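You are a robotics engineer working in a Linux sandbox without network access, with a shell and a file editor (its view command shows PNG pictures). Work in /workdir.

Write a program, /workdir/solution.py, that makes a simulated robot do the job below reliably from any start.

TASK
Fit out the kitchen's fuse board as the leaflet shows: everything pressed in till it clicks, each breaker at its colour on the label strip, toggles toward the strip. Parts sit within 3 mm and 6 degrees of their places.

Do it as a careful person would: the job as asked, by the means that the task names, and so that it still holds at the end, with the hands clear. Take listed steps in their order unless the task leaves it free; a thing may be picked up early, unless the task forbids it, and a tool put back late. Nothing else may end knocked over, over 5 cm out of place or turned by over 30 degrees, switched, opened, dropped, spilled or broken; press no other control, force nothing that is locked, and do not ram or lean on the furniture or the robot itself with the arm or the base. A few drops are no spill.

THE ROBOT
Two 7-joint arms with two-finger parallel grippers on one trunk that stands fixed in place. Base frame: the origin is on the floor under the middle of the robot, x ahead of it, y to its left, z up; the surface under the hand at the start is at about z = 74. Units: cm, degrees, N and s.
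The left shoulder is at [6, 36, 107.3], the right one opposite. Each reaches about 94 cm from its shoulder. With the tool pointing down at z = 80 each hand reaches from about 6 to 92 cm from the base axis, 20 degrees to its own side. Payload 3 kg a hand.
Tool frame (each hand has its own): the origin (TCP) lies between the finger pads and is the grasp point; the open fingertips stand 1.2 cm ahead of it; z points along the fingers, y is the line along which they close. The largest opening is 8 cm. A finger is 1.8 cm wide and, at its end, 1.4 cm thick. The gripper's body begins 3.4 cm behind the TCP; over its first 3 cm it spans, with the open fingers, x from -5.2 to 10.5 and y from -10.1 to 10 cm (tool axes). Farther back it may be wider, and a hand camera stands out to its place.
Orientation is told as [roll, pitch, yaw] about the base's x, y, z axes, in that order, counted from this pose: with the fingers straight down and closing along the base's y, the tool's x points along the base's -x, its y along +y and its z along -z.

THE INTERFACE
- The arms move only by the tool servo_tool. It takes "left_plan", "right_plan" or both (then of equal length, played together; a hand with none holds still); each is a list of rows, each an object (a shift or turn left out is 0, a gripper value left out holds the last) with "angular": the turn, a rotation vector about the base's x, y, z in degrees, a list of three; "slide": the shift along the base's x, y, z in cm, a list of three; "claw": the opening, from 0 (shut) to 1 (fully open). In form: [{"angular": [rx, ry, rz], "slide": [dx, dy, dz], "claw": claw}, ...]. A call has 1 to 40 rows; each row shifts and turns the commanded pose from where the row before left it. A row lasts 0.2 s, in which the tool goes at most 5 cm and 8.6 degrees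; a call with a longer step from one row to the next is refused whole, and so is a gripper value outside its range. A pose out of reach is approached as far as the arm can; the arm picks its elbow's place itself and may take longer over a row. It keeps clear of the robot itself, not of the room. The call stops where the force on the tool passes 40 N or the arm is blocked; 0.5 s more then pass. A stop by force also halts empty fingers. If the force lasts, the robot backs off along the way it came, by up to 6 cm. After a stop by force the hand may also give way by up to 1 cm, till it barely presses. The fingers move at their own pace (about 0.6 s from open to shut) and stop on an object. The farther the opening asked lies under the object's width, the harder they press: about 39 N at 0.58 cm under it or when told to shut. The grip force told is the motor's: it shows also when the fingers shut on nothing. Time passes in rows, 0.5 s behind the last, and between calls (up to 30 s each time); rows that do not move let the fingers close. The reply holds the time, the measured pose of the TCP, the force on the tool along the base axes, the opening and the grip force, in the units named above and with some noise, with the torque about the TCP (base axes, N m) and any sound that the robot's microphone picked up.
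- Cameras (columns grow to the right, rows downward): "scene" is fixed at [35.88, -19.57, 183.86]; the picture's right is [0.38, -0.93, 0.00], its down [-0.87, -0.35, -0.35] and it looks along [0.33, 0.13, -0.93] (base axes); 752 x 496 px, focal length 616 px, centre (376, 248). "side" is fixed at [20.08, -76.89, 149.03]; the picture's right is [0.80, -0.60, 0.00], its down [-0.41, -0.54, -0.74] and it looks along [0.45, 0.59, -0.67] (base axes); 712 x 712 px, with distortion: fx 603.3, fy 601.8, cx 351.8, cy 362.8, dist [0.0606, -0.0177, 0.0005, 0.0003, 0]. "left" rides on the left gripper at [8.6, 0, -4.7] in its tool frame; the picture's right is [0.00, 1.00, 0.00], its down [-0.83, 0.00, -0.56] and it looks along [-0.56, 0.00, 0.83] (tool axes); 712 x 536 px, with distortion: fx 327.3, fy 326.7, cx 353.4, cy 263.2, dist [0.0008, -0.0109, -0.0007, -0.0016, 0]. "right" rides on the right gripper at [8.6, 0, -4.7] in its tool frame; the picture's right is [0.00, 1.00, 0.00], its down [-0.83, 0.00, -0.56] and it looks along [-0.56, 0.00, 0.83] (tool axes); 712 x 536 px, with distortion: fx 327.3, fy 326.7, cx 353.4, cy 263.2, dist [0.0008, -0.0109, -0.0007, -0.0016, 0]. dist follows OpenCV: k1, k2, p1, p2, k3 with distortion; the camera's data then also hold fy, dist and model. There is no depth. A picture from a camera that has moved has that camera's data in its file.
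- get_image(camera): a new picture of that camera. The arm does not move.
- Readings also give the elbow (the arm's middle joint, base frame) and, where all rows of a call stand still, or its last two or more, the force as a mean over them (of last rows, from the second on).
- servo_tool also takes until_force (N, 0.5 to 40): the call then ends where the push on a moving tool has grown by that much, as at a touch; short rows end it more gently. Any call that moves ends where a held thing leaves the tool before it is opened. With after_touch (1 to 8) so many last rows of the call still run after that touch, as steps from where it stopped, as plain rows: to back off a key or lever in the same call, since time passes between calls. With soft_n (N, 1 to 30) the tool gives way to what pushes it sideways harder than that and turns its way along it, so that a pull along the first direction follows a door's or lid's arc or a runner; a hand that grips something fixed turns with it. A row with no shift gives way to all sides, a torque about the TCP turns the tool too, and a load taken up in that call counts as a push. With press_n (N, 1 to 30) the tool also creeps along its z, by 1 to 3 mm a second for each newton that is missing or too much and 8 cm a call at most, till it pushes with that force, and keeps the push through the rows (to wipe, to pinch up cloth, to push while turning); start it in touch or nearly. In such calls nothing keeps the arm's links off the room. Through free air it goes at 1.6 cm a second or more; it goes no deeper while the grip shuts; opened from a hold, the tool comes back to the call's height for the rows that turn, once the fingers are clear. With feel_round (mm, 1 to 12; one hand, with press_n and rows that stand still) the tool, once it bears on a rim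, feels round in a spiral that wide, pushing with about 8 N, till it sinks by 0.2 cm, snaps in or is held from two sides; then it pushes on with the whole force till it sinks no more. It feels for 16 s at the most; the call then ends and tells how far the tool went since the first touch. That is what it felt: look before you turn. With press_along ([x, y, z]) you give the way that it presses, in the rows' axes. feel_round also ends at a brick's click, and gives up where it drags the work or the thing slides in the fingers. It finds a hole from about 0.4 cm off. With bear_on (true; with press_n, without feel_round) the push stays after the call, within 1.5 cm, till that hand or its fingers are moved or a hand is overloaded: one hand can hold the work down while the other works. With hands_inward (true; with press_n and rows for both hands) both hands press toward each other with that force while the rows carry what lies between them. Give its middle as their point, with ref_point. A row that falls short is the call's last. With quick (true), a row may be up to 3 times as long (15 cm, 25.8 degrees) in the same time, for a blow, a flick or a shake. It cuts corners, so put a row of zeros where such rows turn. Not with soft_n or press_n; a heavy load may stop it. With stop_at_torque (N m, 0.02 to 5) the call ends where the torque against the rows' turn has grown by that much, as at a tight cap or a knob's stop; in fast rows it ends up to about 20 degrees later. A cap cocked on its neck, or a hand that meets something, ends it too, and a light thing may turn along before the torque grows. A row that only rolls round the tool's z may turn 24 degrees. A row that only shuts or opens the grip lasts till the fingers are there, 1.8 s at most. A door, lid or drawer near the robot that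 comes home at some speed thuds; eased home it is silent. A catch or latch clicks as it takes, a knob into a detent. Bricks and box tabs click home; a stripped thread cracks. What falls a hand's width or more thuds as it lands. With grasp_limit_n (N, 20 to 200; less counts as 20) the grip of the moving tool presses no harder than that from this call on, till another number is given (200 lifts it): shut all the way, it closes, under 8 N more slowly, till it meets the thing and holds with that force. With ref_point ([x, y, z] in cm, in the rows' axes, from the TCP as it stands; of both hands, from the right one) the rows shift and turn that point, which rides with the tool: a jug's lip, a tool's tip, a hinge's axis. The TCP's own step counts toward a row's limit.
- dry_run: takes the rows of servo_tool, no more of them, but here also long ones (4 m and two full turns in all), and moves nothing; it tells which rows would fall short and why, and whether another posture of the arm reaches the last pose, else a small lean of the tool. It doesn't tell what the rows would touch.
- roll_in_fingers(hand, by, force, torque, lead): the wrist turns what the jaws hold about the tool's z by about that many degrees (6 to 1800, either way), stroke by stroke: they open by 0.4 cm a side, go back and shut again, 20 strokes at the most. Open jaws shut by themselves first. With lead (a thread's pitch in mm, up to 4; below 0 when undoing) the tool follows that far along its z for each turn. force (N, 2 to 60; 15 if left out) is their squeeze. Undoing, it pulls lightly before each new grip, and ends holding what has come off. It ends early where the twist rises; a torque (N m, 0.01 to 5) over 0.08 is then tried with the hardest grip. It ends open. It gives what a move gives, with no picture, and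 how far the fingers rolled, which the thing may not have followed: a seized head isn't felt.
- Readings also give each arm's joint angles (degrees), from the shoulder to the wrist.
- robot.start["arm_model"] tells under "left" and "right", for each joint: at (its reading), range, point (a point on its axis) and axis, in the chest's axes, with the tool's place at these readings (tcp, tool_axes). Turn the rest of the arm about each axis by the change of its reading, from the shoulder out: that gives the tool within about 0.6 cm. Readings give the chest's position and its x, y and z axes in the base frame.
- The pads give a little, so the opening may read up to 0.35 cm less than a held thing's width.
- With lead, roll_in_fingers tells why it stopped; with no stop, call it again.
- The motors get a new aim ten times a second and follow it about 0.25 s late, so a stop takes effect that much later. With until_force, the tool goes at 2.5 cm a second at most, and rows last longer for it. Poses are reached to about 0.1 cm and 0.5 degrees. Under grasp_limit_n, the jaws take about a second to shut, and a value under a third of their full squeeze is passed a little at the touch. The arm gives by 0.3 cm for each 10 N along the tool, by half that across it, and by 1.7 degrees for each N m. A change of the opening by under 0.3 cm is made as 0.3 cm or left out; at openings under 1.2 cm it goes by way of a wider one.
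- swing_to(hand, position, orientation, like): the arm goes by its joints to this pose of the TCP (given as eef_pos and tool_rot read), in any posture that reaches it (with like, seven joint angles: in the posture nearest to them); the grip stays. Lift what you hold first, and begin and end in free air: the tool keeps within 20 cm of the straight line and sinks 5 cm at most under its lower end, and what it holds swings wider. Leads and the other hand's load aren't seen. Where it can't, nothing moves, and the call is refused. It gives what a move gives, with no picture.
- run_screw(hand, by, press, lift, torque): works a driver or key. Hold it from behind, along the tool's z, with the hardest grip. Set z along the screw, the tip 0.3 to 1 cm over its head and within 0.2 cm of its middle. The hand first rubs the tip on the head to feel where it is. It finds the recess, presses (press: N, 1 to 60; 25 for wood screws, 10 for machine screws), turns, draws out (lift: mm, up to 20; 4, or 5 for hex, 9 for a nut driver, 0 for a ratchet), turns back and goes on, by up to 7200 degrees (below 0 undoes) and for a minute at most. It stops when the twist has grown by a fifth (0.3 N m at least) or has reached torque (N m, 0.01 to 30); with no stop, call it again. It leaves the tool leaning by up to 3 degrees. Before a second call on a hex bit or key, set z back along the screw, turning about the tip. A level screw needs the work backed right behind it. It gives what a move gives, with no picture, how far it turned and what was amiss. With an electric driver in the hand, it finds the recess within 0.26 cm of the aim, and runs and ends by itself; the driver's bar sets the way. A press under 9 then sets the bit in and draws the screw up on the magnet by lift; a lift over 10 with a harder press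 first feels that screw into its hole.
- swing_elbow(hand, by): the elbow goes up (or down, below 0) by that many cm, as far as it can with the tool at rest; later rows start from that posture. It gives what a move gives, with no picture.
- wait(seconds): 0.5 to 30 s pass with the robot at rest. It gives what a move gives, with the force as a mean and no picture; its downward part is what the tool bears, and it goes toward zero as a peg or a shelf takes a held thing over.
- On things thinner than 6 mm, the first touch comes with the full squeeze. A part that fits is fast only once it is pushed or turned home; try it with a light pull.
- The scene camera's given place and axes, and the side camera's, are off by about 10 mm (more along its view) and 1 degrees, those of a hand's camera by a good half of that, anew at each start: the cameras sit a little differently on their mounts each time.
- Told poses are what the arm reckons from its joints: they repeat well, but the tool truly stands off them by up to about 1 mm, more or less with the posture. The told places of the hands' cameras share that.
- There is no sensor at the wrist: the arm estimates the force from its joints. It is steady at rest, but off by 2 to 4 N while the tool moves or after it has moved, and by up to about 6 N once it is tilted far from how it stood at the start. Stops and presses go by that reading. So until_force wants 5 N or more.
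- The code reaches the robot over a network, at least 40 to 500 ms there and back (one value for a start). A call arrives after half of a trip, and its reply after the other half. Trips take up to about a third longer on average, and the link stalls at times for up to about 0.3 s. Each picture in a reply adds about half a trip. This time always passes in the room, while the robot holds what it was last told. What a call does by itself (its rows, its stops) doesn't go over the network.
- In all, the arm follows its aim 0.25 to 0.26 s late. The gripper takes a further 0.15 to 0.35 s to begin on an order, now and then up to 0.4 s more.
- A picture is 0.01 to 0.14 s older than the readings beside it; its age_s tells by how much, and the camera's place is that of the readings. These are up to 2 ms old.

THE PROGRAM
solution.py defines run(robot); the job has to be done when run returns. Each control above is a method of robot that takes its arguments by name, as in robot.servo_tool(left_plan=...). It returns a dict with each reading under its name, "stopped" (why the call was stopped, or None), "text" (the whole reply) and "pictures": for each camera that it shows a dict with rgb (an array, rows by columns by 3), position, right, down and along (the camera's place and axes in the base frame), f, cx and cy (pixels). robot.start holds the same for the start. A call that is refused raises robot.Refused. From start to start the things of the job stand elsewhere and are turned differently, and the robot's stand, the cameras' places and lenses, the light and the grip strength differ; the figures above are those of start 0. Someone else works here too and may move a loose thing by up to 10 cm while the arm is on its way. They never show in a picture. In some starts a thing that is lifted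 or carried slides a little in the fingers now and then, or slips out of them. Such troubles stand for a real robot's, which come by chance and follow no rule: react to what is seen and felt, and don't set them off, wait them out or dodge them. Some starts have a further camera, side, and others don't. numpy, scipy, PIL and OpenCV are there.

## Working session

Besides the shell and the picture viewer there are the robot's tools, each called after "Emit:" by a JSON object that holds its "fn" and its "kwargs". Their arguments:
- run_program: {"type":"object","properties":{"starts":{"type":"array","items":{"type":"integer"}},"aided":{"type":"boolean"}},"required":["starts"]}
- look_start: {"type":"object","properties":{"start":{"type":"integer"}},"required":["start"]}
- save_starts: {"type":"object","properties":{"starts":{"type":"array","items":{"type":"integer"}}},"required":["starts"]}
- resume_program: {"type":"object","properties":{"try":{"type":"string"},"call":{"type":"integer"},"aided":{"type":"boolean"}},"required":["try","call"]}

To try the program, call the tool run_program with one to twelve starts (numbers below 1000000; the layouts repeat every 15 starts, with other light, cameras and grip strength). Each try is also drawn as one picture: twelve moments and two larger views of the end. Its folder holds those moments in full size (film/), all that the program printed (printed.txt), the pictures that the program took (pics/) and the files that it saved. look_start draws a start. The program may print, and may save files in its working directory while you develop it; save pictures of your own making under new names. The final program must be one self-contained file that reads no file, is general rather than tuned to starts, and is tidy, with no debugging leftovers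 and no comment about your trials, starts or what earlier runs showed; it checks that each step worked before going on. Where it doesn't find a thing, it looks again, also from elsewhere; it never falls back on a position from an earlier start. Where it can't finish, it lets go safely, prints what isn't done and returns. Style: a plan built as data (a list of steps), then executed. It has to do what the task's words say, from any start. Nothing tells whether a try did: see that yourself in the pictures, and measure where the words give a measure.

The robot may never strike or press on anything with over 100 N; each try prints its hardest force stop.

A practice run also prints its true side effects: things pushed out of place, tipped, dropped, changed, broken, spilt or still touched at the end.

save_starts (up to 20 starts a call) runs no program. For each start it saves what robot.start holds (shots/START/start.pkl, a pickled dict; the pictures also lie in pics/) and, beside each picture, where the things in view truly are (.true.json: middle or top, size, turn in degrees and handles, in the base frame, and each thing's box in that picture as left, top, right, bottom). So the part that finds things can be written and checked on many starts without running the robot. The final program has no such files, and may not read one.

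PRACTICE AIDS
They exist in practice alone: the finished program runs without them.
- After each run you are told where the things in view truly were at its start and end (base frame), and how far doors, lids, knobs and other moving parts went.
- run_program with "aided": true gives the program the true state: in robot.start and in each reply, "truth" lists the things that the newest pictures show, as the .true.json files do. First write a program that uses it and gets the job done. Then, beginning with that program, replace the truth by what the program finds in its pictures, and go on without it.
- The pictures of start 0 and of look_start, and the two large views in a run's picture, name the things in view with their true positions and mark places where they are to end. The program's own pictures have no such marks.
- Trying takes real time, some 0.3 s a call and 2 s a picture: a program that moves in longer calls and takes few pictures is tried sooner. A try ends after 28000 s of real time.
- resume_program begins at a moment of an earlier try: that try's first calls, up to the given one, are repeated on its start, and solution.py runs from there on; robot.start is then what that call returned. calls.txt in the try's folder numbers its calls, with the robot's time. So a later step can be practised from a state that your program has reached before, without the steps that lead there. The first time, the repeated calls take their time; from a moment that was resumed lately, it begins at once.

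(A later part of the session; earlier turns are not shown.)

Emit:
{"fn": "run_program", "kwargs": {"starts": [44,45,56,17,59,61,63,64,65,66,67,68], "aided": true}}

```text
start 44: the program ran to its end; ended at 856 s after 480 calls; force stops 3, the hardest at 45 N; side effects: none; picture: runs/020_start44/film.png
truly, at the start (base frame, cm): cable grommet middle [77.6, 29.3, 74.8], turned -119.0 degrees; cable grommet middle [72.6, -54.3, 74.8], turned -91.0 degrees; cable grommet middle [77.4, -60.2, 74.8], turned -69.0 degrees; green earth bar middle [93.6, -36.8, 75.2], turned -106.0 degrees; blue neutral bar middle [84.5, 5.3, 75.2], turned -74.0 degrees; blue neutral bar middle [80.8, 18.3, 75.2], turned -97.0 degrees; red main switch middle [72.4, 6.8, 77.6], turned -84.0 degrees; black trip switch middle [60.0, 2.2, 77.6], turned -82.0 degrees; purple breaker middle [59.2, -47.7, 77.6], turned -95.0 degrees; blue breaker middle [61.7, 8.2, 77.6], turned -107.0 degrees; orange breaker middle [75.8, -45.8, 77.6], turned -80.0 degrees; green breaker middle [73.6, 19.9, 77.6], turned -78.0 degrees; white blank middle [65.8, 26.2, 77.3], turned -102.0 degrees; black trip switch middle [76.6, -38.6, 77.6], turned -95.0 degrees; purple breaker middle [61.7, 15.4, 77.6], turned -81.0 degrees; purple breaker middle [64.6, -53.2, 77.6], turned -99.0 degrees
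truly, at the end (base frame, cm): cable grommet middle [83.2, -27.0, 75.7], turned -58.0 degrees; cable grommet middle [83.2, -17.0, 75.7], turned -132.0 degrees; cable grommet middle [83.2, -7.0, 75.7], turned -179.0 degrees; green earth bar middle [93.6, -36.8, 75.2], turned -106.0 degrees; blue neutral bar middle [84.5, 5.3, 75.2], turned -74.0 degrees; blue neutral bar middle [80.8, 18.3, 75.2], turned -97.0 degrees; red main switch middle [72.4, 6.8, 77.6], turned -84.0 degrees; black trip switch middle [60.0, 2.2, 77.6], turned -82.0 degrees; purple breaker middle [59.2, -47.7, 77.6], turned -95.0 degrees; blue breaker middle [61.7, 8.2, 77.6], turned -107.0 degrees; orange breaker middle [77.5, -60.0, 77.6], turned -180.0 degrees; green breaker middle [73.6, 19.9, 77.6], turned -78.0 degrees; white blank middle [65.8, 26.2, 77.3], turned -102.0 degrees; black trip switch middle [71.6, -41.9, 77.6], turned -150.0 degrees; purple breaker middle [61.7, 15.4, 77.6], turned -81.0 degrees; purple breaker middle [64.6, -53.2, 77.6], turned -99.0 degrees
left hole: the fingers did not close on the grommet as they should; looking again.
right hole: the grommet did not click; looking again.
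Stopped: too many moves were needed. Not fitted: green bar at left rib; blue bar at middle rib; blue bar at right rib; red module at label 1 of the strip; black module at label 2 of the strip; purple module at label 3 of the strip; blue module at label 4 of the strip; orange module at label 5 of the strip; green module at label 6 of the strip; white module at label 7 of the strip; black module at label 8 of the strip; purple module at label 9 of the strip; purple module at label 10 of the strip; orange module at label 11 of the strip; green module at label 12 of the strip; white module at label 13 of the strip
real 1334 s, 480 calls

start 45: the program ran to its end; ended at 1174 s after 556 calls; force stops 0; side effects: none; picture: runs/020_start45/film.png
truly, at the start (base frame, cm): cable grommet middle [75.0, 25.3, 74.8], turned -89.0 degrees; cable grommet middle [63.1, -57.7, 74.8], turned -113.0 degrees; cable grommet middle [86.3, -57.7, 74.8], turned -99.0 degrees; green earth bar middle [94.5, -38.2, 75.2], turned -99.0 degrees; blue neutral bar middle [88.1, 11.6, 75.2], turned -63.0 degrees; blue neutral bar middle [82.4, 25.5, 75.2], turned -110.0 degrees; red main switch middle [78.1, 4.5, 77.6], turned -78.0 degrees; black trip switch middle [64.2, 5.4, 77.6], turned -118.0 degrees; purple breaker middle [59.8, -45.3, 77.6], turned -81.0 degrees; blue breaker middle [62.7, 19.9, 77.6], turned -96.0 degrees; orange breaker middle [73.2, -48.0, 77.6], turned -65.0 degrees; green breaker middle [77.2, 19.3, 77.6], turned -92.0 degrees; white blank middle [63.9, 28.7, 77.3], turned -53.0 degrees; black trip switch middle [74.5, -39.4, 77.6], turned -75.0 degrees; purple breaker middle [63.1, 12.5, 77.6], turned -73.0 degrees; purple breaker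 middle [62.1, -52.4, 77.6], turned -78.0 degrees
truly, at the end (base frame, cm): cable grommet middle [83.2, -27.0, 75.7], turned -56.0 degrees; cable grommet middle [83.2, -7.0, 75.7], turned 160.0 degrees; cable grommet middle [83.2, -17.0, 75.7], turned -73.0 degrees; green earth bar middle [78.6, -7.0, 76.8], turned -90.0 degrees; blue neutral bar middle [78.6, -27.0, 76.8], turned -90.0 degrees; blue neutral bar middle [78.6, -17.0, 76.8], turned -90.0 degrees; red main switch middle [71.5, -4.4, 79.4], turned -90.0 degrees; black trip switch middle [71.5, -20.6, 79.4], turned -90.0 degrees; purple breaker middle [71.5, -10.7, 79.4], turned -90.0 degrees; blue breaker middle [71.5, -12.5, 79.4], turned -90.0 degrees; orange breaker middle [71.5, -14.3, 79.4], turned -90.0 degrees; green breaker middle [71.5, -28.7, 79.4], turned -90.0 degrees; white blank middle [71.5, -30.5, 79.1], turned -90.0 degrees; black trip switch middle [71.5, -8.0, 79.4], turned -90.0 degrees; purple breaker middle [71.5, -25.1, 79.4], turned -90.0 degrees; purple breaker middle [71.5, -23.3, 79.4], turned -90.0 degrees
All parts clicked home.
real 1809 s, 556 calls

start 56: the program ran to its end; ended at 1961 s after 870 calls; force stops 1, the hardest at 40 N; side effects: none; picture: runs/020_start56/film.png
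truly, at the start (base frame, cm): cable grommet middle [76.8, 25.8, 74.8], turned -105.0 degrees; cable grommet middle [67.7, -64.0, 74.8], turned -82.0 degrees; cable grommet middle [87.4, -45.6, 74.8], turned -77.0 degrees; green earth bar middle [83.2, -42.8, 75.2], turned -88.0 degrees; blue neutral bar middle [85.9, 6.2, 75.2], turned -96.0 degrees; blue neutral bar middle [83.9, 22.2, 75.2], turned -109.0 degrees; red main switch middle [78.8, 5.9, 77.6], turned -75.0 degrees; black trip switch middle [62.0, 3.9, 77.6], turned -92.0 degrees; purple breaker middle [62.4, -47.8, 77.6], turned -71.0 degrees; blue breaker middle [59.1, 20.7, 77.6], turned -83.0 degrees; orange breaker middle [74.8, -47.4, 77.6], turned -88.0 degrees; green breaker middle [74.4, 20.6, 77.6], turned -84.0 degrees; white blank middle [65.2, 29.9, 77.3], turned -95.0 degrees; black trip switch middle [75.7, -39.6, 77.6], turned -92.0 degrees; purple breaker middle [60.1, 15.4, 77.6], turned -80.0 degrees; purple breaker middle [63.4, -53.4, 77.6], turned -101.0 degrees
truly, at the end (base frame, cm): cable grommet middle [83.2, -27.0, 75.7], turned -40.0 degrees; cable grommet middle [83.2, -7.0, 75.7], turned -124.0 degrees; cable grommet middle [83.2, -17.0, 75.7], turned -50.0 degrees; green earth bar middle [78.6, -7.0, 76.8], turned -90.0 degrees; blue neutral bar middle [78.6, -27.0, 76.8], turned -90.0 degrees; blue neutral bar middle [78.6, -17.0, 76.8], turned -90.0 degrees; red main switch middle [71.5, -4.4, 79.4], turned -90.0 degrees; black trip switch middle [71.5, -8.0, 79.4], turned -90.0 degrees; purple breaker middle [71.5, -25.1, 79.4], turned -90.0 degrees; blue breaker middle [71.5, -12.5, 79.4], turned -90.0 degrees; orange breaker middle [71.5, -14.3, 79.4],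 turned -90.0 degrees; green breaker middle [71.5, -28.7, 79.4], turned -90.0 degrees; white blank middle [67.2, 16.4, 74.9], turned 55.0 degrees; black trip switch middle [71.5, -20.6, 79.4], turned -90.0 degrees; purple breaker middle [71.5, -23.3, 79.4], turned -90.0 degrees; purple breaker middle [71.5, -10.7, 79.4], turned -90.0 degrees
right rib: the blue bar is not where it was seen; looking again.
label 10 of the strip: the part left the fingers; looking again.
label 13 of the strip: the part left the fingers; looking again.
label 13 of the strip: no grip on the white module was found; looking again.
label 13 of the strip: no grip on the white module was found; looking again.
label 13 of the strip: no grip on the white module was found; looking again.
label 13 of the strip: no grip on the white module was found; looking again.
label 13 of the strip: no grip on the white module was found; looking again.
Stopped: no grip on the white module was found. Not fitted: white module at label 13 of the strip
real 2624 s, 870 calls

start 17: the program did not end by itself; ended at 667 s after 283 calls; force stops 0; side effects: none; picture: runs/020_start17/film.png
truly, at the start (base frame, cm): cable grommet middle [80.3, 27.6, 74.8], turned -96.0 degrees; cable grommet middle [60.3, -57.8, 74.8], turned -119.0 degrees; cable grommet middle [84.0, -40.5, 74.8], turned -52.0 degrees; green earth bar middle [90.7, -39.8, 75.2], turned -114.0 degrees; blue neutral bar middle [81.6, 14.1, 75.2], turned -94.0 degrees; blue neutral bar middle [93.7, 22.2, 75.2], turned -54.0 degrees; red main switch middle [73.6, 4.6, 77.6], turned -87.0 degrees; black trip switch middle [60.8, 6.5, 77.6], turned -77.0 degrees; purple breaker middle [64.4, -49.3, 77.6], turned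 -91.0 degrees; blue breaker middle [60.3, 18.2, 77.6], turned -91.0 degrees; orange breaker middle [71.1, -45.3, 77.6], turned -95.0 degrees; green breaker middle [79.0, 21.4, 77.6], turned -92.0 degrees; white blank middle [63.8, 25.4, 77.3], turned -92.0 degrees; black trip switch middle [73.4, -38.2, 77.6], turned -86.0 degrees; purple breaker middle [62.6, 12.2, 77.6], turned -81.0 degrees; purple breaker middle [60.2, -52.8, 77.6], turned -90.0 degrees
truly, at the end (base frame, cm): cable grommet middle [83.2, -27.0, 75.7], turned -54.0 degrees; cable grommet middle [83.2, -7.0, 75.7], turned -179.0 degrees; cable grommet middle [83.2, -17.0, 75.7], turned 10.0 degrees; green earth bar middle [78.6, -7.0, 76.8], turned -90.0 degrees; blue neutral bar middle [58.5, -9.6, 74.7], turned -35.0 degrees; blue neutral bar middle [78.6, -17.0, 76.8], turned -90.0 degrees; red main switch middle [73.6, 4.6, 77.6], turned -87.0 degrees; black trip switch middle [60.8, 6.5, 77.6], turned -77.0 degrees; purple breaker middle [64.4, -49.3, 77.6], turned -91.0 degrees; blue breaker middle [60.3, 18.2, 77.6], turned -91.0 degrees; orange breaker middle [71.1, -45.3, 77.6], turned -95.0 degrees; green breaker middle [74.5, 33.0, 77.6], turned -60.0 degrees; white blank middle [63.8, 25.4, 77.3], turned -92.0 degrees; black trip switch middle [73.4, -38.2, 77.6], turned -86.0 degrees; purple breaker middle [62.6, 12.2, 77.6], turned -81.0 degrees; purple breaker middle [60.2, -52.8, 77.6], turned -90.0 degrees
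right rib: the part left the fingers; looking again.

start 59: the program ran to its end; ended at 1049 s after 527 calls; force stops 0; side effects: none; picture: runs/020_start59/film.png
truly, at the start (base frame, cm): cable grommet middle [77.6, 29.3, 74.8], turned -119.0 degrees; cable grommet middle [72.6, -54.3, 74.8], turned -91.0 degrees; cable grommet middle [77.4, -60.2, 74.8], turned -69.0 degrees; green earth bar middle [93.6, -36.8, 75.2], turned -106.0 degrees; blue neutral bar middle [84.5, 5.3, 75.2], turned -74.0 degrees; blue neutral bar middle [80.8, 18.3, 75.2], turned -97.0 degrees; red main switch middle [72.4, 6.8, 77.6], turned -84.0 degrees; black trip switch middle [60.0, 2.2, 77.6], turned -82.0 degrees; purple breaker middle [59.2, -47.7, 77.6], turned -95.0 degrees; blue breaker middle [61.7, 8.2, 77.6], turned -107.0 degrees; orange breaker middle [75.8, -45.8, 77.6], turned -80.0 degrees; green breaker middle [73.6, 19.9, 77.6], turned -78.0 degrees; white blank middle [65.8, 26.2, 77.3], turned -102.0 degrees; black trip switch middle [76.6, -38.6, 77.6], turned -95.0 degrees; purple breaker middle [61.7, 15.4, 77.6], turned -81.0 degrees; purple breaker middle [64.6, -53.2, 77.6], turned -99.0 degrees
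truly, at the end (base frame, cm): cable grommet middle [83.2, -27.0, 75.7], turned -44.0 degrees; cable grommet middle [83.2, -17.0, 75.7], turned -126.0 degrees; cable grommet middle [83.2, -7.0, 75.7], turned -126.0 degrees; green earth bar middle [93.6, -36.8, 75.2], turned -106.0 degrees; blue neutral bar middle [84.5, 5.3, 75.2], turned -74.0 degrees; blue neutral bar middle [80.8, 18.3, 75.2], turned -97.0 degrees; red main switch middle [72.4, 6.8, 77.6], turned -84.0 degrees; black trip switch middle [60.0, 2.2, 77.6], turned -82.0 degrees; purple breaker middle [59.2, -47.7, 77.6], turned -95.0 degrees; blue breaker middle [61.7, 8.2, 77.6], turned -107.0 degrees; orange breaker middle [77.5, -60.1, 77.6], turned 179.0 degrees; green breaker middle [73.6, 19.9, 77.6], turned -78.0 degrees; white blank middle [65.8, 26.2, 77.3], turned -102.0 degrees; black trip switch middle [67.0, -44.7, 75.8], turned 17.0 degrees; purple breaker middle [61.7, 15.4, 77.6], turned -81.0 degrees; purple breaker middle [64.6, -53.2, 77.6], turned -99.0 degrees
left hole: the fingers did not close on the grommet as they should; looking again.
left rib: no grip on the green bar was found; looking again.
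left rib: no grip on the green bar was found; looking again.
left rib: the part left the fingers; looking again.
left rib: no grip on the green bar was found; looking again.
left rib: no grip on the green bar was found; looking again.
left rib: no grip on the green bar was found; looking again.
Stopped: no grip on the green bar was found. Not fitted: green bar at left rib; blue bar at middle rib; blue bar at right rib; red module at label 1 of the strip; black module at label 2 of the strip; purple module at label 3 of the strip; blue module at label 4 of the strip; orange module at label 5 of the strip; green module at label 6 of the strip; white module at label 7 of the strip; black module at label 8 of the strip; purple module at label 9 of the strip; purple module at label 10 of the strip; orange module at label 11 of the strip; green module at label 12 of the strip; white module at label 13 of the strip
real 1493 s, 527 calls

start 61: the program ran to its end; ended at 1189 s after 540 calls; force stops 0; side effects: none; picture: runs/020_start61/film.png
truly, at the start (base frame, cm): cable grommet middle [81.8, 25.2, 74.8], turned -105.0 degrees; cable grommet middle [72.0, -64.5, 74.8], turned -126.0 degrees; cable grommet middle [89.7, -56.6, 74.8], turned -74.0 degrees; green earth bar middle [88.7, -43.0, 75.2], turned -73.0 degrees; blue neutral bar middle [79.3, 8.6, 75.2], turned -98.0 degrees; blue neutral bar middle [84.1, 18.2, 75.2], turned -62.0 degrees; red main switch middle [71.5, 2.3, 77.6], turned -90.0 degrees; black trip switch middle [64.0, 8.3, 77.6], turned -85.0 degrees; purple breaker middle [63.9, -44.8, 77.6], turned -85.0 degrees; blue breaker middle [63.9, 18.3, 77.6], turned -67.0 degrees; orange breaker middle [74.6,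 -47.4, 77.6], turned -85.0 degrees; green breaker middle [74.4, 18.1, 77.6], turned -116.0 degrees; white blank middle [70.2, 31.9, 77.3], turned -80.0 degrees; black trip switch middle [76.9, -41.7, 77.6], turned -107.0 degrees; purple breaker middle [63.0, 13.0, 77.6], turned -90.0 degrees; purple breaker middle [64.6, -53.3, 77.6], turned -88.0 degrees
truly, at the end (base frame, cm): cable grommet middle [83.2, -27.0, 75.7], turned -43.0 degrees; cable grommet middle [83.2, -7.0, 75.7], turned -136.0 degrees; cable grommet middle [83.2, -17.0, 75.7], turned -51.0 degrees; green earth bar middle [78.6, -7.0, 76.8], turned -90.0 degrees; blue neutral bar middle [78.6, -27.0, 76.8], turned -90.0 degrees; blue neutral bar middle [78.6, -17.0, 76.8], turned -90.0 degrees; red main switch middle [71.5, -4.4, 79.4], turned -90.0 degrees; black trip switch middle [71.5, -20.6, 79.4], turned -90.0 degrees; purple breaker middle [71.5, -10.7, 79.4], turned -90.0 degrees; blue breaker middle [71.5, -12.5, 79.4], turned -90.0 degrees; orange breaker middle [71.5, -14.3, 79.4], turned -90.0 degrees; green breaker middle [71.5, -28.7, 79.4], turned -90.0 degrees; white blank middle [71.5, -30.5, 79.1], turned -90.0 degrees; black trip switch middle [71.5, -8.0, 79.4], turned -90.0 degrees; purple breaker middle [71.5, -25.1, 79.4], turned -90.0 degrees; purple breaker middle [71.5, -23.3, 79.4], turned -90.0 degrees
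All parts clicked home.
real 1862 s, 540 calls

start 63: the program ran to its end; ended at 1308 s after 578 calls; force stops 0; side effects: none; picture: runs/020_start63/film.png
truly, at the start (base frame, cm): cable grommet middle [78.5, 26.9, 74.8], turned -72.0 degrees; cable grommet middle [71.6, -59.1, 74.8], turned -77.0 degrees; cable grommet middle [79.9, -57.1, 74.8], turned -101.0 degrees; green earth bar middle [85.1, -40.6, 75.2], turned -78.0 degrees; blue neutral bar middle [88.9, 12.3, 75.2], turned -97.0 degrees; blue neutral bar middle [87.3, 22.0, 75.2], turned -71.0 degrees; red main switch middle [78.7, 3.6, 77.6], turned -101.0 degrees; black trip switch middle [61.3, 5.8, 77.6], turned -75.0 degrees; purple breaker middle [62.5, -45.7, 77.6], turned -86.0 degrees; blue breaker middle [63.0, 20.9, 77.6], turned -83.0 degrees; orange breaker middle [74.6, -35.4, 77.6], turned -89.0 degrees; green breaker middle [78.4, 18.9, 77.6], turned -70.0 degrees; white blank middle [65.9, 27.6, 77.3], turned -120.0 degrees; black trip switch middle [75.1, -41.9, 77.6], turned -102.0 degrees; purple breaker middle [61.5, 15.9, 77.6], turned -88.0 degrees; purple breaker middle [59.9, -52.7, 77.6], turned -108.0 degrees
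truly, at the end (base frame, cm): cable grommet middle [83.2, -27.0, 75.7], turned -55.0 degrees; cable grommet middle [83.2, -7.0, 75.7], turned -14.0 degrees; cable grommet middle [83.2, -17.0, 75.7], turned -171.0 degrees; green earth bar middle [78.6, -7.0, 76.8], turned -90.0 degrees; blue neutral bar middle [78.6, -27.0, 76.8], turned -90.0 degrees; blue neutral bar middle [78.6, -17.0, 76.8], turned -90.0 degrees; red main switch middle [71.5, -4.4, 79.4], turned -90.0 degrees; black trip switch middle [71.5, -20.6, 79.4], turned -90.0 degrees; purple breaker middle [71.5, -23.3, 79.4], turned -90.0 degrees; blue breaker middle [71.5, -12.5, 79.4], turned -90.0 degrees; orange breaker middle [71.5, -14.3, 79.4], turned -90.0 degrees; green breaker middle [71.5, -28.7, 79.4], turned -90.0 degrees; white blank middle [71.5, -30.5, 79.1], turned -89.0 degrees; black trip switch middle [71.5, -8.0, 79.4], turned -90.0 degrees; purple breaker middle [71.5, -25.1, 79.4], turned -90.0 degrees; purple breaker middle [71.5, -10.7, 79.4], turned -90.0 degrees
label 2 of the strip: the part left the fingers; looking again.
All parts clicked home.
real 1904 s, 578 calls

start 64: the program ran to its end; ended at 937 s after 377 calls; force stops 0; side effects: none; picture: runs/020_start64/film.png
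truly, at the start (base frame, cm): cable grommet middle [77.5, 28.3, 74.8], turned -97.0 degrees; cable grommet middle [72.8, -62.0, 74.8], turned -92.0 degrees; cable grommet middle [91.8, -56.7, 74.8], turned -118.0 degrees; green earth bar middle [88.4, -40.0, 75.2], turned -72.0 degrees; blue neutral bar middle [82.3, 8.8, 75.2], turned -76.0 degrees; blue neutral bar middle [85.1, 22.7, 75.2], turned -65.0 degrees; red main switch middle [74.3, 7.4, 77.6], turned -85.0 degrees; black trip switch middle [63.9, 6.5, 77.6], turned -114.0 degrees; purple breaker middle [59.4, -46.2, 77.6], turned -77.0 degrees; blue breaker middle [60.6, 17.9, 77.6], turned -86.0 degrees; orange breaker middle [76.0, -48.0, 77.6], turned -112.0 degrees; green breaker middle [71.1, 20.9, 77.6], turned -87.0 degrees; white blank middle [59.7, 27.2, 77.3], turned -76.0 degrees; black trip switch middle [75.6, -37.8, 77.6], turned -82.0 degrees; purple breaker middle [63.2, 13.1, 77.6], turned -94.0 degrees; purple breaker middle [59.0, -53.5, 77.6], turned -95.0 degrees
truly, at the end (base frame, cm): cable grommet middle [83.2, -7.0, 75.7], turned -66.0 degrees; cable grommet middle [76.2, -32.1, 76.3], turned 12.0 degrees; cable grommet middle [83.2, -17.0, 75.7], turned -168.0 degrees; green earth bar middle [88.4, -40.0, 75.2], turned -72.0 degrees; blue neutral bar middle [82.3, 8.8, 75.2], turned -76.0 degrees; blue neutral bar middle [85.1, 22.7, 75.2], turned -65.0 degrees; red main switch middle [74.3, 7.4, 77.6], turned -85.0 degrees; black trip switch middle [63.9, 6.5, 77.6], turned -114.0 degrees; purple breaker middle [59.4, -46.2, 77.6], turned -77.0 degrees; blue breaker middle [60.6, 17.9, 77.6], turned -86.0 degrees; orange breaker middle [76.0, -48.0, 77.6], turned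 -112.0 degrees; green breaker middle [71.1, 20.9, 77.6], turned -87.0 degrees; white blank middle [59.7, 27.2, 77.3], turned -76.0 degrees; black trip switch middle [75.6, -37.8, 77.6], turned -82.0 degrees; purple breaker middle [63.2, 13.1, 77.6], turned -94.0 degrees; purple breaker middle [59.0, -53.5, 77.6], turned -95.0 degrees
left hole: the part left the fingers; looking again.
right hole: no grip on the grommet was found; looking again.
right hole: no grip on the grommet was found; looking again.
right hole: no grip on the grommet was found; looking again.
right hole: no grip on the grommet was found; looking again.
right hole: no grip on the grommet was found; looking again.
right hole: no grip on the grommet was found; looking again.
Stopped: no grip on the grommet was found. Not fitted: grommet at right hole; green bar at left rib; blue bar at middle rib; blue bar at right rib; red module at label 1 of the strip; black module at label 2 of the strip; purple module at label 3 of the strip; blue module at label 4 of the strip; orange module at label 5 of the strip; green module at label 6 of the strip; white module at label 7 of the strip; black module at label 8 of the strip; purple module at label 9 of the strip; purple module at label 10 of the strip; orange module at label 11 of the strip; green module at label 12 of the strip; white module at label 13 of the strip
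real 1412 s, 377 calls

start 65: the program ran to its end; ended at 1208 s after 499 calls; force stops 0; side effects: none; picture: runs/020_start65/film.png
truly, at the start (base frame, cm): cable grommet middle [74.5, 25.5, 74.8], turned -90.0 degrees; cable grommet middle [65.1, -58.3, 74.8], turned -86.0 degrees; cable grommet middle [93.1, -47.9, 74.8], turned -96.0 degrees; green earth bar middle [89.1, -33.1, 75.2], turned -77.0 degrees; blue neutral bar middle [91.0, 11.3, 75.2], turned -70.0 degrees; blue neutral bar middle [83.9, 21.3, 75.2], turned -69.0 degrees; red main switch middle [77.3, 4.8, 77.6], turned -83.0 degrees; black trip switch middle [63.1, 4.2, 77.6], turned -65.0 degrees; purple breaker middle [61.6, -47.6, 77.6], turned -80.0 degrees; blue breaker middle [61.1, 17.0, 77.6], turned -86.0 degrees; orange breaker middle [74.0, -44.7, 77.6], turned -94.0 degrees; green breaker middle [72.1, 21.4, 77.6], turned -89.0 degrees; white blank middle [73.6, 31.2, 77.3], turned -117.0 degrees; black trip switch middle [73.2, -39.0, 77.6], turned -110.0 degrees; purple breaker middle [64.7, 12.0, 77.6], turned -107.0 degrees; purple breaker middle [62.8, -52.8, 77.6], turned -74.0 degrees
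truly, at the end (base frame, cm): cable grommet middle [83.2, -17.0, 75.7], turned -174.0 degrees; cable grommet middle [83.2, -7.0, 75.7], turned -139.0 degrees; cable grommet middle [83.2, -27.0, 75.7], turned -152.0 degrees; green earth bar middle [78.6, -7.0, 76.8], turned -90.0 degrees; blue neutral bar middle [94.9, 16.6, 75.2], turned -68.0 degrees; blue neutral bar middle [78.6, -17.0, 76.8], turned -90.0 degrees; red main switch middle [77.3, 4.8, 77.6], turned -83.0 degrees; black trip switch middle [63.1, 4.2, 77.6], turned -65.0 degrees; purple breaker middle [61.6, -47.6, 77.6], turned -80.0 degrees; blue breaker middle [61.1, 17.0, 77.6], turned -86.0 degrees; orange breaker middle [74.0, -44.7, 77.6], turned -94.0 degrees; green breaker middle [72.1, 21.4, 77.6], turned -89.0 degrees; white blank middle [73.6, 31.2, 77.3], turned -117.0 degrees; black trip switch middle [73.2, -39.0, 77.6], turned -110.0 degrees; purple breaker middle [64.7, 12.0, 77.6], turned -107.0 degrees; purple breaker middle [62.8, -52.8, 77.6], turned -74.0 degrees
middle rib: the blue bar is not where it was seen; looking again.
right rib: the fingers did not close on the blue bar as they should; looking again.
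right rib: no grip on the blue bar was found; looking again.
right rib: no grip on the blue bar was found; looking again.
right rib: no grip on the blue bar was found; looking again.
right rib: no grip on the blue bar was found; looking again.
right rib: no grip on the blue bar was found; looking again.
Stopped: no grip on the blue bar was found. Not fitted: blue bar at right rib; red module at label 1 of the strip; black module at label 2 of the strip; purple module at label 3 of the strip; blue module at label 4 of the strip; orange module at label 5 of the strip; green module at label 6 of the strip; white module at label 7 of the strip; black module at label 8 of the strip; purple module at label 9 of the strip; purple module at label 10 of the strip; orange module at label 11 of the strip; green module at label 12 of the strip; white module at label 13 of the strip
real 1571 s, 499 calls

start 66: the program ran to its end; ended at 1551 s after 696 calls; force stops 0; side effects: none; picture: runs/020_start66/film.png
truly, at the start (base frame, cm): cable grommet middle [86.2, 26.2, 74.8], turned -91.0 degrees; cable grommet middle [60.0, -62.7, 74.8], turned -118.0 degrees; cable grommet middle [92.5, -46.9, 74.8], turned -94.0 degrees; green earth bar middle [87.2, -42.2, 75.2], turned -99.0 degrees; blue neutral bar middle [78.0, 11.8, 75.2], turned -114.0 degrees; blue neutral bar middle [91.0, 17.8, 75.2], turned -100.0 degrees; red main switch middle [78.6, 2.6, 77.6], turned -98.0 degrees; black trip switch middle [60.2, 6.2, 77.6], turned -92.0 degrees; purple breaker middle [64.2, -46.4, 77.6], turned -94.0 degrees; blue breaker middle [59.3, 20.1, 77.6], turned -89.0 degrees; orange breaker middle [74.4, -47.1, 77.6], turned -106.0 degrees;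 green breaker middle [77.1, 18.9, 77.6], turned -82.0 degrees; white blank middle [64.8, 26.2, 77.3], turned -98.0 degrees; black trip switch middle [78.7, -40.3, 77.6], turned -70.0 degrees; purple breaker middle [59.1, 15.4, 77.6], turned -97.0 degrees; purple breaker middle [64.1, -55.3, 77.6], turned -90.0 degrees
truly, at the end (base frame, cm): cable grommet middle [83.2, -17.0, 75.7], turned -91.0 degrees; cable grommet middle [83.2, -7.0, 75.7], turned 116.0 degrees; cable grommet middle [83.2, -27.0, 75.7], turned -165.0 degrees; green earth bar middle [78.6, -7.0, 76.8], turned -90.0 degrees; blue neutral bar middle [78.6, -17.0, 76.8], turned -90.0 degrees; blue neutral bar middle [78.6, -27.0, 76.8], turned -90.0 degrees; red main switch middle [71.5, -4.4, 79.4], turned -90.0 degrees; black trip switch middle [71.5, -8.0, 79.4], turned -90.0 degrees; purple breaker middle [71.5, -10.7, 79.4], turned -90.0 degrees; blue breaker middle [71.5, -12.5, 79.4], turned -90.0 degrees; orange breaker middle [71.5, -14.3, 79.4], turned -90.0 degrees; green breaker middle [71.5, -16.1, 79.4], turned -90.0 degrees; white blank middle [71.5, -30.5, 79.1], turned -90.0 degrees; black trip switch middle [71.5, -20.6, 79.4], turned -90.0 degrees; purple breaker middle [71.5, -23.3, 79.4], turned -90.0 degrees; purple breaker middle [71.5, -25.1, 79.4], turned -89.0 degrees
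label 1 of the strip: the part left the fingers; looking again.
label 6 of the strip: the part left the fingers; looking again.
label 13 of the strip: the part left the fingers; looking again.
All parts clicked home.
real 2253 s, 696 calls

start 67: the program ran to its end; ended at 1467 s after 759 calls; force stops 0; side effects: none; picture: runs/020_start67/film.png
truly, at the start (base frame, cm): cable grommet middle [82.2, 29.5, 74.8], turned -94.0 degrees; cable grommet middle [65.3, -63.9, 74.8], turned -126.0 degrees; cable grommet middle [89.3, -56.7, 74.8], turned -85.0 degrees; green earth bar middle [86.0, -47.2, 75.2], turned -69.0 degrees; blue neutral bar middle [87.0, 8.9, 75.2], turned -60.0 degrees; blue neutral bar middle [86.7, 24.2, 75.2], turned -95.0 degrees; red main switch middle [75.7, 6.5, 77.6], turned -70.0 degrees; black trip switch middle [59.8, 6.2, 77.6], turned -102.0 degrees; purple breaker middle [59.1, -48.1, 77.6], turned -96.0 degrees; blue breaker middle [64.6, 19.5, 77.6], turned -66.0 degrees; orange breaker middle [71.3, -46.7, 77.6], turned -81.0 degrees; green breaker middle [79.1, 20.7, 77.6], turned -94.0 degrees; white blank middle [62.6, 26.9, 77.3], turned -83.0 degrees; black trip switch middle [76.8, -41.4, 77.6], turned -88.0 degrees; purple breaker middle [59.2, 11.6, 77.6], turned -94.0 degrees; purple breaker middle [64.2, -53.8, 77.6], turned -93.0 degrees
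truly, at the end (base frame, cm): cable grommet middle [83.2, -27.0, 75.7], turned -173.0 degrees; cable grommet middle [83.2, -7.0, 75.7], turned -168.0 degrees; cable grommet middle [83.2, -17.0, 75.7], turned -58.0 degrees; green earth bar middle [78.6, -7.0, 76.8], turned -90.0 degrees; blue neutral bar middle [78.6, -27.0, 76.8], turned -90.0 degrees; blue neutral bar middle [78.6, -17.0, 76.8], turned -90.0 degrees; red main switch middle [71.5, -4.4, 79.4], turned -90.0 degrees; black trip switch middle [71.5, -20.6, 79.4], turned -90.0 degrees; purple breaker middle [71.5, -23.3, 79.4], turned -90.0 degrees; blue breaker middle [71.5, -12.5, 79.4], turned -90.0 degrees; orange breaker middle [71.5, -14.3, 79.4], turned -90.0 degrees; green breaker middle [71.5, -28.7, 79.4], turned -90.0 degrees; white blank middle [71.5, -30.5, 79.1], turned -89.0 degrees; black trip switch middle [71.5, -8.0, 79.4], turned -90.0 degrees; purple breaker middle [71.5, -10.7, 79.4], turned -90.0 degrees; purple breaker middle [71.5, -25.1, 79.4], turned -90.0 degrees
left rib: the green bar is not where it was seen; looking again.
middle rib: the part left the fingers; looking again.
label 2 of the strip: the part left the fingers; looking again.
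label 8 of the strip: the black module is not where it was seen; looking again.
All parts clicked home.
real 2075 s, 759 calls

start 68: the program ran to its end; ended at 1268 s after 563 calls; force stops 0; side effects: none; picture: runs/020_start68/film.png
truly, at the start (base frame, cm): cable grommet middle [72.7, 29.7, 74.8], turned -82.0 degrees; cable grommet middle [60.3, -59.3, 74.8], turned -51.0 degrees; cable grommet middle [93.6, -43.2, 74.8], turned -85.0 degrees; green earth bar middle [86.3, -46.9, 75.2], turned -73.0 degrees; blue neutral bar middle [82.0, 6.7, 75.2], turned -77.0 degrees; blue neutral bar middle [83.4, 23.6, 75.2], turned -115.0 degrees; red main switch middle [74.8, 3.1, 77.6], turned -86.0 degrees; black trip switch middle [60.2, 1.7, 77.6], turned -101.0 degrees; purple breaker middle [62.6, -49.7, 77.6], turned -89.0 degrees; blue breaker middle [63.8, 19.8, 77.6], turned -94.0 degrees; orange breaker middle [76.5, -48.5, 77.6], turned -72.0 degrees; green breaker middle [69.8, 8.3, 77.6], turned -98.0 degrees; white blank middle [65.4, 26.6, 77.3], turned -70.0 degrees; black trip switch middle [73.6, -41.4, 77.6], turned -101.0 degrees; purple breaker middle [61.7, 15.7, 77.6], turned -98.0 degrees; purple breaker middle [72.0, -60.0, 77.6], turned -62.0 degrees
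truly, at the end (base frame, cm): cable grommet middle [83.2, -17.0, 75.7], turned 14.0 degrees; cable grommet middle [83.2, -7.0, 75.7], turned -78.0 degrees; cable grommet middle [83.2, -27.0, 75.7], turned -164.0 degrees; green earth bar middle [78.6, -7.0, 76.8], turned -90.0 degrees; blue neutral bar middle [78.6, -27.0, 76.8], turned -90.0 degrees; blue neutral bar middle [78.6, -17.0, 76.8], turned -90.0 degrees; red main switch middle [71.5, -4.4, 79.4], turned -90.0 degrees; black trip switch middle [71.5, -20.6, 79.4], turned -90.0 degrees; purple breaker middle [71.5, -10.7, 79.4], turned -90.0 degrees; blue breaker middle [71.5, -12.5, 79.4], turned -90.0 degrees; orange breaker middle [71.5, -14.3, 79.4], turned -90.0 degrees; green breaker middle [71.5, -28.7, 79.4], turned -90.0 degrees; white blank middle [71.5, -30.5, 79.1], turned -90.0 degrees; black trip switch middle [71.5, -8.0, 79.4], turned -90.0 degrees; purple breaker middle [71.5, -23.3, 79.4], turned -90.0 degrees; purple breaker middle [71.5, -25.1, 79.4], turned -90.0 degrees
All parts clicked home.
real 1874 s, 563 calls
```

```bash
cd /workdir; ls runs/020_start17; cat runs/020_start17/printed.txt | tail -5; tail -8 runs/020_start17/log.txt | cut -c1-260; tail -3 runs/020_start17/calls.txt; echo; grep -v '^    c' runs/020_start44/log.txt | grep -v '^  \(seat\|hold\)' | cut -c1-200 | tail -62
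```

```text
calls.txt
film
film.png
log.txt
pics
printed.txt
solution.py
right rib: the part left the fingers; looking again.
    c271 l n15  [68.07, 15.99, 102.28] [0.0, -0.2, 0.1] F [-0.3, 1.3, 1.1] op 7.97 0.0 t 644.2 
    c273 l n15  [74.96, 8.98, 102.29] [0.0, 0.4, 90.1] F [0.0, 1.4, 2.0] op 7.97 0.0 t 649.0 
    c275 l n9  [67.51, -12.15, 96.27] [0.0, -0.3, 70.1] F [0.6, 0.9, 1.1] op 7.97 0.0 t 652.4 
    c277 l n13  [66.55, -13.38, 96.31] [0.1, 0.2, -0.4] F [0.0, 1.8, 0.9] op 7.97 0.0 t 656.4 
    c279 l n15  [69.75, -9.04, 96.31] [-0.1, 0.2, -89.6] F [0.7, 0.3, 1.0] op 7.97 0.1 t 661.0 
    c280 elbow left [29.9, 53.2, 10.2, 53.3, -8.6, 74.3, -51.1] None
    c282 l n14  [70.18, -16.57, 93.73] [-0.2, 19.8, -170.3] F [0.1, 3.0, 0.8] op 7.97 0.0 t 666.8 
parts t10 missing [] redu(73.6,4.6,3 q0.62) puru(64.4,-49.4,-1 q0.62) bluu(60.3,18.2,-0 q0.51) orau(71.2,-45.3,-5 q0.60) greu(59.7,-37.9,-2 q0.61) puru(60.2,-52.8,0 q0.56) puru(62.6,12.2,8 q0.48) orau(74.0,13.8,37 q0.52) greu(74.5,33.0,30 q0.57) blau(73.4,-38.
281 662.9 s get_image
282 666.8 s servo_tool
283 667.1 s get_image

board [ 75.03 -17.01  74.  ]/[ 0.  0. -0.] {'left': array([ 0.17,  0.22,  0.57, -0.29,  0.53, -0.54]), 'right': array([ 0.24, -0.56, -0.01,  0.43,  0.36,  0.26])} t84
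parts t21 missing [] greb(93.6,-36.8,-17 q0.53) blub(84.5,5.3,16 q0.45) redu(72.5,6.8,6 q0.62) puru(64.5,-53.2,-8 q0.63) bluu(61.8,8.2,-17 q0.54) orau(72.0,12.6,-7 q0.57) greu(73.7,19.9,12 q0.71) puru
MOVE c41 for grommet left hole: right grommet [ 77.4  -60.21  74.82] w3.0/4.6 tilt20 head60 st66.6 -> SEAT tilt20 head-0 st68.9 cost 2.2 t17.8
  place [0.01 0.   0.  ]/[-0.  0. -0.] share 1.00 True
  !take: the fingers did not close on the grommet as they should
parts t4 missing [] greb(93.6,-36.8,-17 q0.52) blub(84.5,5.2,16 q0.46) redu(72.5,6.8,6 q0.66) puru(64.5,-53.2,-8 q0.67) bluu(61.8,8.2,-17 q0.55) orau(72.0,12.7,-7 q0.59) greu(73.7,19.9,12 q0.73) puru(
MOVE c87 for grommet left hole: right grommet [ 70.7  -61.4   74.82] w3.0/4.6 tilt20 head100 st65.6 -> SEAT tilt20 head-0 st68.9 cost 2.2 t14.3
  place [ 0.01 -0.01  0.  ]/[-0. -0. -0.] share 1.00 True
  PRESS grommet touch [0.07 0.05 0.15]/[-0.  -0.2 -0. ] end [0.02 0.05 0.05]/[ 0.2 -0.8  0. ] click True
MOVE c106 for grommet middle hole: right grommet [ 72.54 -54.33  74.82] w3.0/4.6 tilt5 head42 st60.3 -> SEAT tilt5 head-0 st69.8 cost 2.0 t1.2
  place [0.   0.01 0.  ]/[-0.  0. -0.] share 1.00 True
  PRESS grommet touch [-0.   -0.01  0.34]/[-0.1 -0.   0.3] end [ 0.03 -0.02 -0.04]/[ 0.1 -0.5  0.7] click True
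MOVE c127 for grommet right hole: left grommet [77.61 29.34 74.82] w3.0/4.6 tilt0 head-102 st64.1 -> [ 59.53 -13.51] tilt0 head0 st65.1 cost 10.9 t6.4
  place [ 0.01 -0.02  0.  ]/[ 0. -0. -0.] share 1.00 True
MOVE c144 for grommet right hole: right grommet [ 59.53 -13.51  74.83] w3.0/4.6 tilt5 head30 st48.8 -> SEAT tilt5 head-0 st68.0 cost 1.0 t8.2
  place [-0.19 -0.21  0.  ]/[-0.  0. -0.] share 1.00 True
  PRESS grommet touch [0.01 0.03 0.29]/[ 0.1  0.  -0.1] end [ 0.1   0.01 -0.11]/[ 0.3 -1.1  0. ] click False
  PRESS grommet touch [ 0.06 -0.03  0.15]/[ 0.1 -0.   0. ] end [ 0.11 -0.02  0.08]/[ 0.1 -1.2  0. ] click False
  PRESS grommet touch [0.07 0.01 0.14]/[-0.4  0.3  0. ] end [0.14 0.01 0.06]/[-0.3 -0.6  0. ] click False
  !press_home: the grommet did not click
parts t5 missing [] greb(93.6,-36.8,-17 q0.50) blub(84.5,5.3,16 q0.44) redu(72.5,6.8,5 q0.61) puru(64.5,-53.2,-8 q0.63) bluu(61.8,8.2,-17 q0.55) orau(72.0,12.7,-7 q0.58) greu(73.7,20.0,12 q0.71) puru(
MOVE c220 for grommet right hole: right grommet [ 62.57 -63.09  74.82] w3.0/4.6 tilt5 head39 st54.3 -> SEAT tilt5 head-0 st68.0 cost 1.0 t8.6
  place [-0.02 -0.07 -0.  ]/[-0. -0.  0.] share 1.00 True
  PRESS grommet touch [-0.07 -0.03  0.16]/[-0.4  0.1  0.2] end [-0.04 -0.    0.01]/[-0.4 -0.4  0.1] click True
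MOVE c239 for green bar left rib: right orange module [ 75.83 -45.82  77.63] w4.5/6.1 tilt0 head100 st62.2 -> [ 77.53 -60.01] tilt0 head-0 st66.7 cost 44.5 t3.5
  place [-0.03  0.05 -0.  ]/[-0.  -0.  -0.3] share 0.96 True
MOVE c255 for green bar left rib: right black module [ 76.68 -38.64  77.63] w4.5/6.1 tilt0 head85 st62.3 -> [ 73.03 -42.01] tilt0 head30 st58.6 cost 32.5 t2.8
  place [-0.08 -0.05 -0.  ]/[ 0.  -0.   0.2] share 0.85 True
MOVE c270 for green bar left rib: right black module [ 73.03 -42.01  77.64] w4.5/6.1 tilt0 head30 st58.6 -> [ 71.53 -42.01] tilt0 head30 st57.2 cost 32.5 t2.7
  place [-0.03  0.05 -0.  ]/[-0.   0.   0.2] share 0.88 True
MOVE c285 for green bar left rib: right black module [ 71.53 -42.01  77.64] w4.5/6.1 tilt0 head30 st57.2 -> [ 71.53 -42.01] tilt0 head30 st57.2 cost 32.5 t3.3
  place [-0.02 -0.02 -0.  ]/[-0.   0.   0.3] share 0.90 True
MOVE c300 for green bar left rib: right black module [ 71.53 -42.01  77.64] w4.5/6.1 tilt0 head30 st57.2 -> [ 71.53 -42.01] tilt0 head30 st57.2 cost 32.5 t2.9
  place [0.04 0.07 0.  ]/[-0.  -0.  -0.1] share 0.87 True
MOVE c315 for green bar left rib: right black module [ 71.53 -42.01  77.64] w4.5/6.1 tilt0 head30 st57.2 -> [ 71.53 -42.01] tilt0 head30 st57.2 cost 32.5 t2.8
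  place [-0.01  0.06  0.  ]/[-0.   0.  -0.2] share 0.93 True
MOVE c330 for green bar left rib: right black module [ 71.53 -42.01  77.64] w4.5/6.1 tilt0 head30 st57.2 -> [ 71.53 -42.01] tilt0 head30 st57.2 cost 32.5 t2.8
  place [-0.02  0.02  0.  ]/[-0.   0.  -0.1] share 0.87 True
MOVE c345 for green bar left rib: right black module [ 71.53 -42.01  77.64] w4.5/6.1 tilt0 head30 st57.2 -> [ 71.53 -42.01] tilt0 head30 st57.2 cost 32.5 t3.1
  place [ 0.02 -0.02 -0.  ]/[-0.  0. -0.] share 0.91 True
MOVE c360 for green bar left rib: right black module [ 71.53 -42.01  77.64] w4.5/6.1 tilt0 head30 st57.2 -> [ 71.53 -42.01] tilt0 head30 st57.2 cost 32.5 t3.8
  place [0.04 0.04 0.  ]/[ 0.  -0.  -0.3] share 0.86 True
MOVE c375 for green bar left rib: right black module [ 71.53 -42.01  77.64] w4.5/6.1 tilt0 head30 st57.2 -> [ 71.53 -42.01] tilt0 head30 st57.2 cost 32.5 t2.8
  place [-0.01  0.   -0.  ]/[-0.   0.   0.2] share 0.88 True
MOVE c390 for green bar left rib: right black module [ 71.53 -42.01  77.64] w4.5/6.1 tilt0 head30 st57.2 -> [ 71.53 -42.01] tilt0 head30 st57.2 cost 32.5 t2.7
  place [-0.09  0.04  0.  ]/[-0.   0.  -0.3] share 0.82 True
MOVE c405 for green bar left rib: right black module [ 71.53 -42.01  77.64] w4.5/6.1 tilt0 head30 st57.2 -> [ 71.53 -42.01] tilt0 head30 st57.2 cost 32.5 t2.9
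  place [0.02 0.05 0.  ]/[-0.   0.  -0.3] share 0.91 True
MOVE c420 for green bar left rib: right black module [ 71.53 -42.01  77.64] w4.5/6.1 tilt0 head30 st57.2 -> [ 71.53 -42.01] tilt0 head30 st57.2 cost 32.5 t4.4
  place [ 0.02 -0.06 -0.  ]/[-0.   0.   0.2] share 0.88 True
MOVE c435 for green bar left rib: right black module [ 71.53 -42.01  77.64] w4.5/6.1 tilt0 head30 st57.2 -> [ 71.53 -42.01] tilt0 head30 st57.2 cost 32.5 t4.6
  place [0.01 0.05 0.  ]/[-0.   0.  -0.4] share 0.85 True
MOVE c450 for green bar left rib: right black module [ 71.53 -42.01  77.64] w4.5/6.1 tilt0 head30 st57.2 -> [ 71.53 -42.01] tilt0 head30 st57.2 cost 32.5 t3.4
  place [ 0.07 -0.04 -0.  ]/[ 0.   0.  -0.7] share 0.86 True
MOVE c465 for green bar left rib: right black module [ 71.53 -42.01  77.64] w4.5/6.1 tilt0 head30 st57.2 -> [ 71.53 -42.01] tilt0 head30 st57.2 cost 32.5 t3.1
  place [-0.03 -0.03  0.  ]/[-0.  -0.  -0.3] share 0.83 True
```

```bash
cd /workdir && export OMP_NUM_THREADS=1; tail -1 runs/020_start17/log.txt | cut -c200-700; ls -la --time-style=full-iso runs/020_start17/ runs/020_start45/log.txt| cut -c20-; ls -la --time-style=full-iso runs/020_start17/pics | tail -3 | cut -c20-; /usr/bin/time -v python3 dev/t_drop.py "[2]" 2>&1 | egrep 'moves|Maximum res|Elapsed'; free -m; grep -h '^MOVE' runs/020*/log.txt | sed 's/.* t//' | sort -n | tail -5
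```

```text
u(74.0,13.8,37 q0.52) greu(74.5,33.0,30 q0.57) blau(73.4,-38.2,4 q0.62) whiu(77.0,-57.4,5 q0.77) blau(60.8,6.5,13 q0.56) whiu(63.8,25.4,-2 q0.62) blub(58.8,-9.3,-132 q0.55 z74.2 up[-0.14 -0.01 -0.99])
agent 59401 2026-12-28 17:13:28.434907531 +0000 runs/020_start45/log.txt



 agent    4096 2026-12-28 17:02:02.206882450 +0000 .
 agent    4096 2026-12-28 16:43:38.234842101 +0000 ..
 agent    6285 1970-01-01 00:00:00.000000000 +0000 calls.txt
 agent    4096 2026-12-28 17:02:02.170882449 +0000 film
 agent 1693384 1970-01-01 00:00:00.000000000 +0000 film.png
 agent   28100 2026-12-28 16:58:22.094874405 +0000 log.txt
 agent    4096 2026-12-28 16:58:12.519594989 +0000 pics
 agent      53 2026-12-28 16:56:48.316714748 +0000 printed.txt
 agent   81463 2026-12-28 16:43:01.770368594 +0000 solution.py
agent 592490 1970-01-01 00:00:00.000000000 +0000 325_left.png
agent    282 1970-01-01 00:00:00.000000000 +0000 327_left.json
agent 577689 1970-01-01 00:00:00.000000000 +0000 327_left.png
               total        used        free      shared  buff/cache   available
Mem:            3984         369        3619          13         224        3614
Swap:              0           0           0
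24.3
24.3
25.0
44.6
175.3
```

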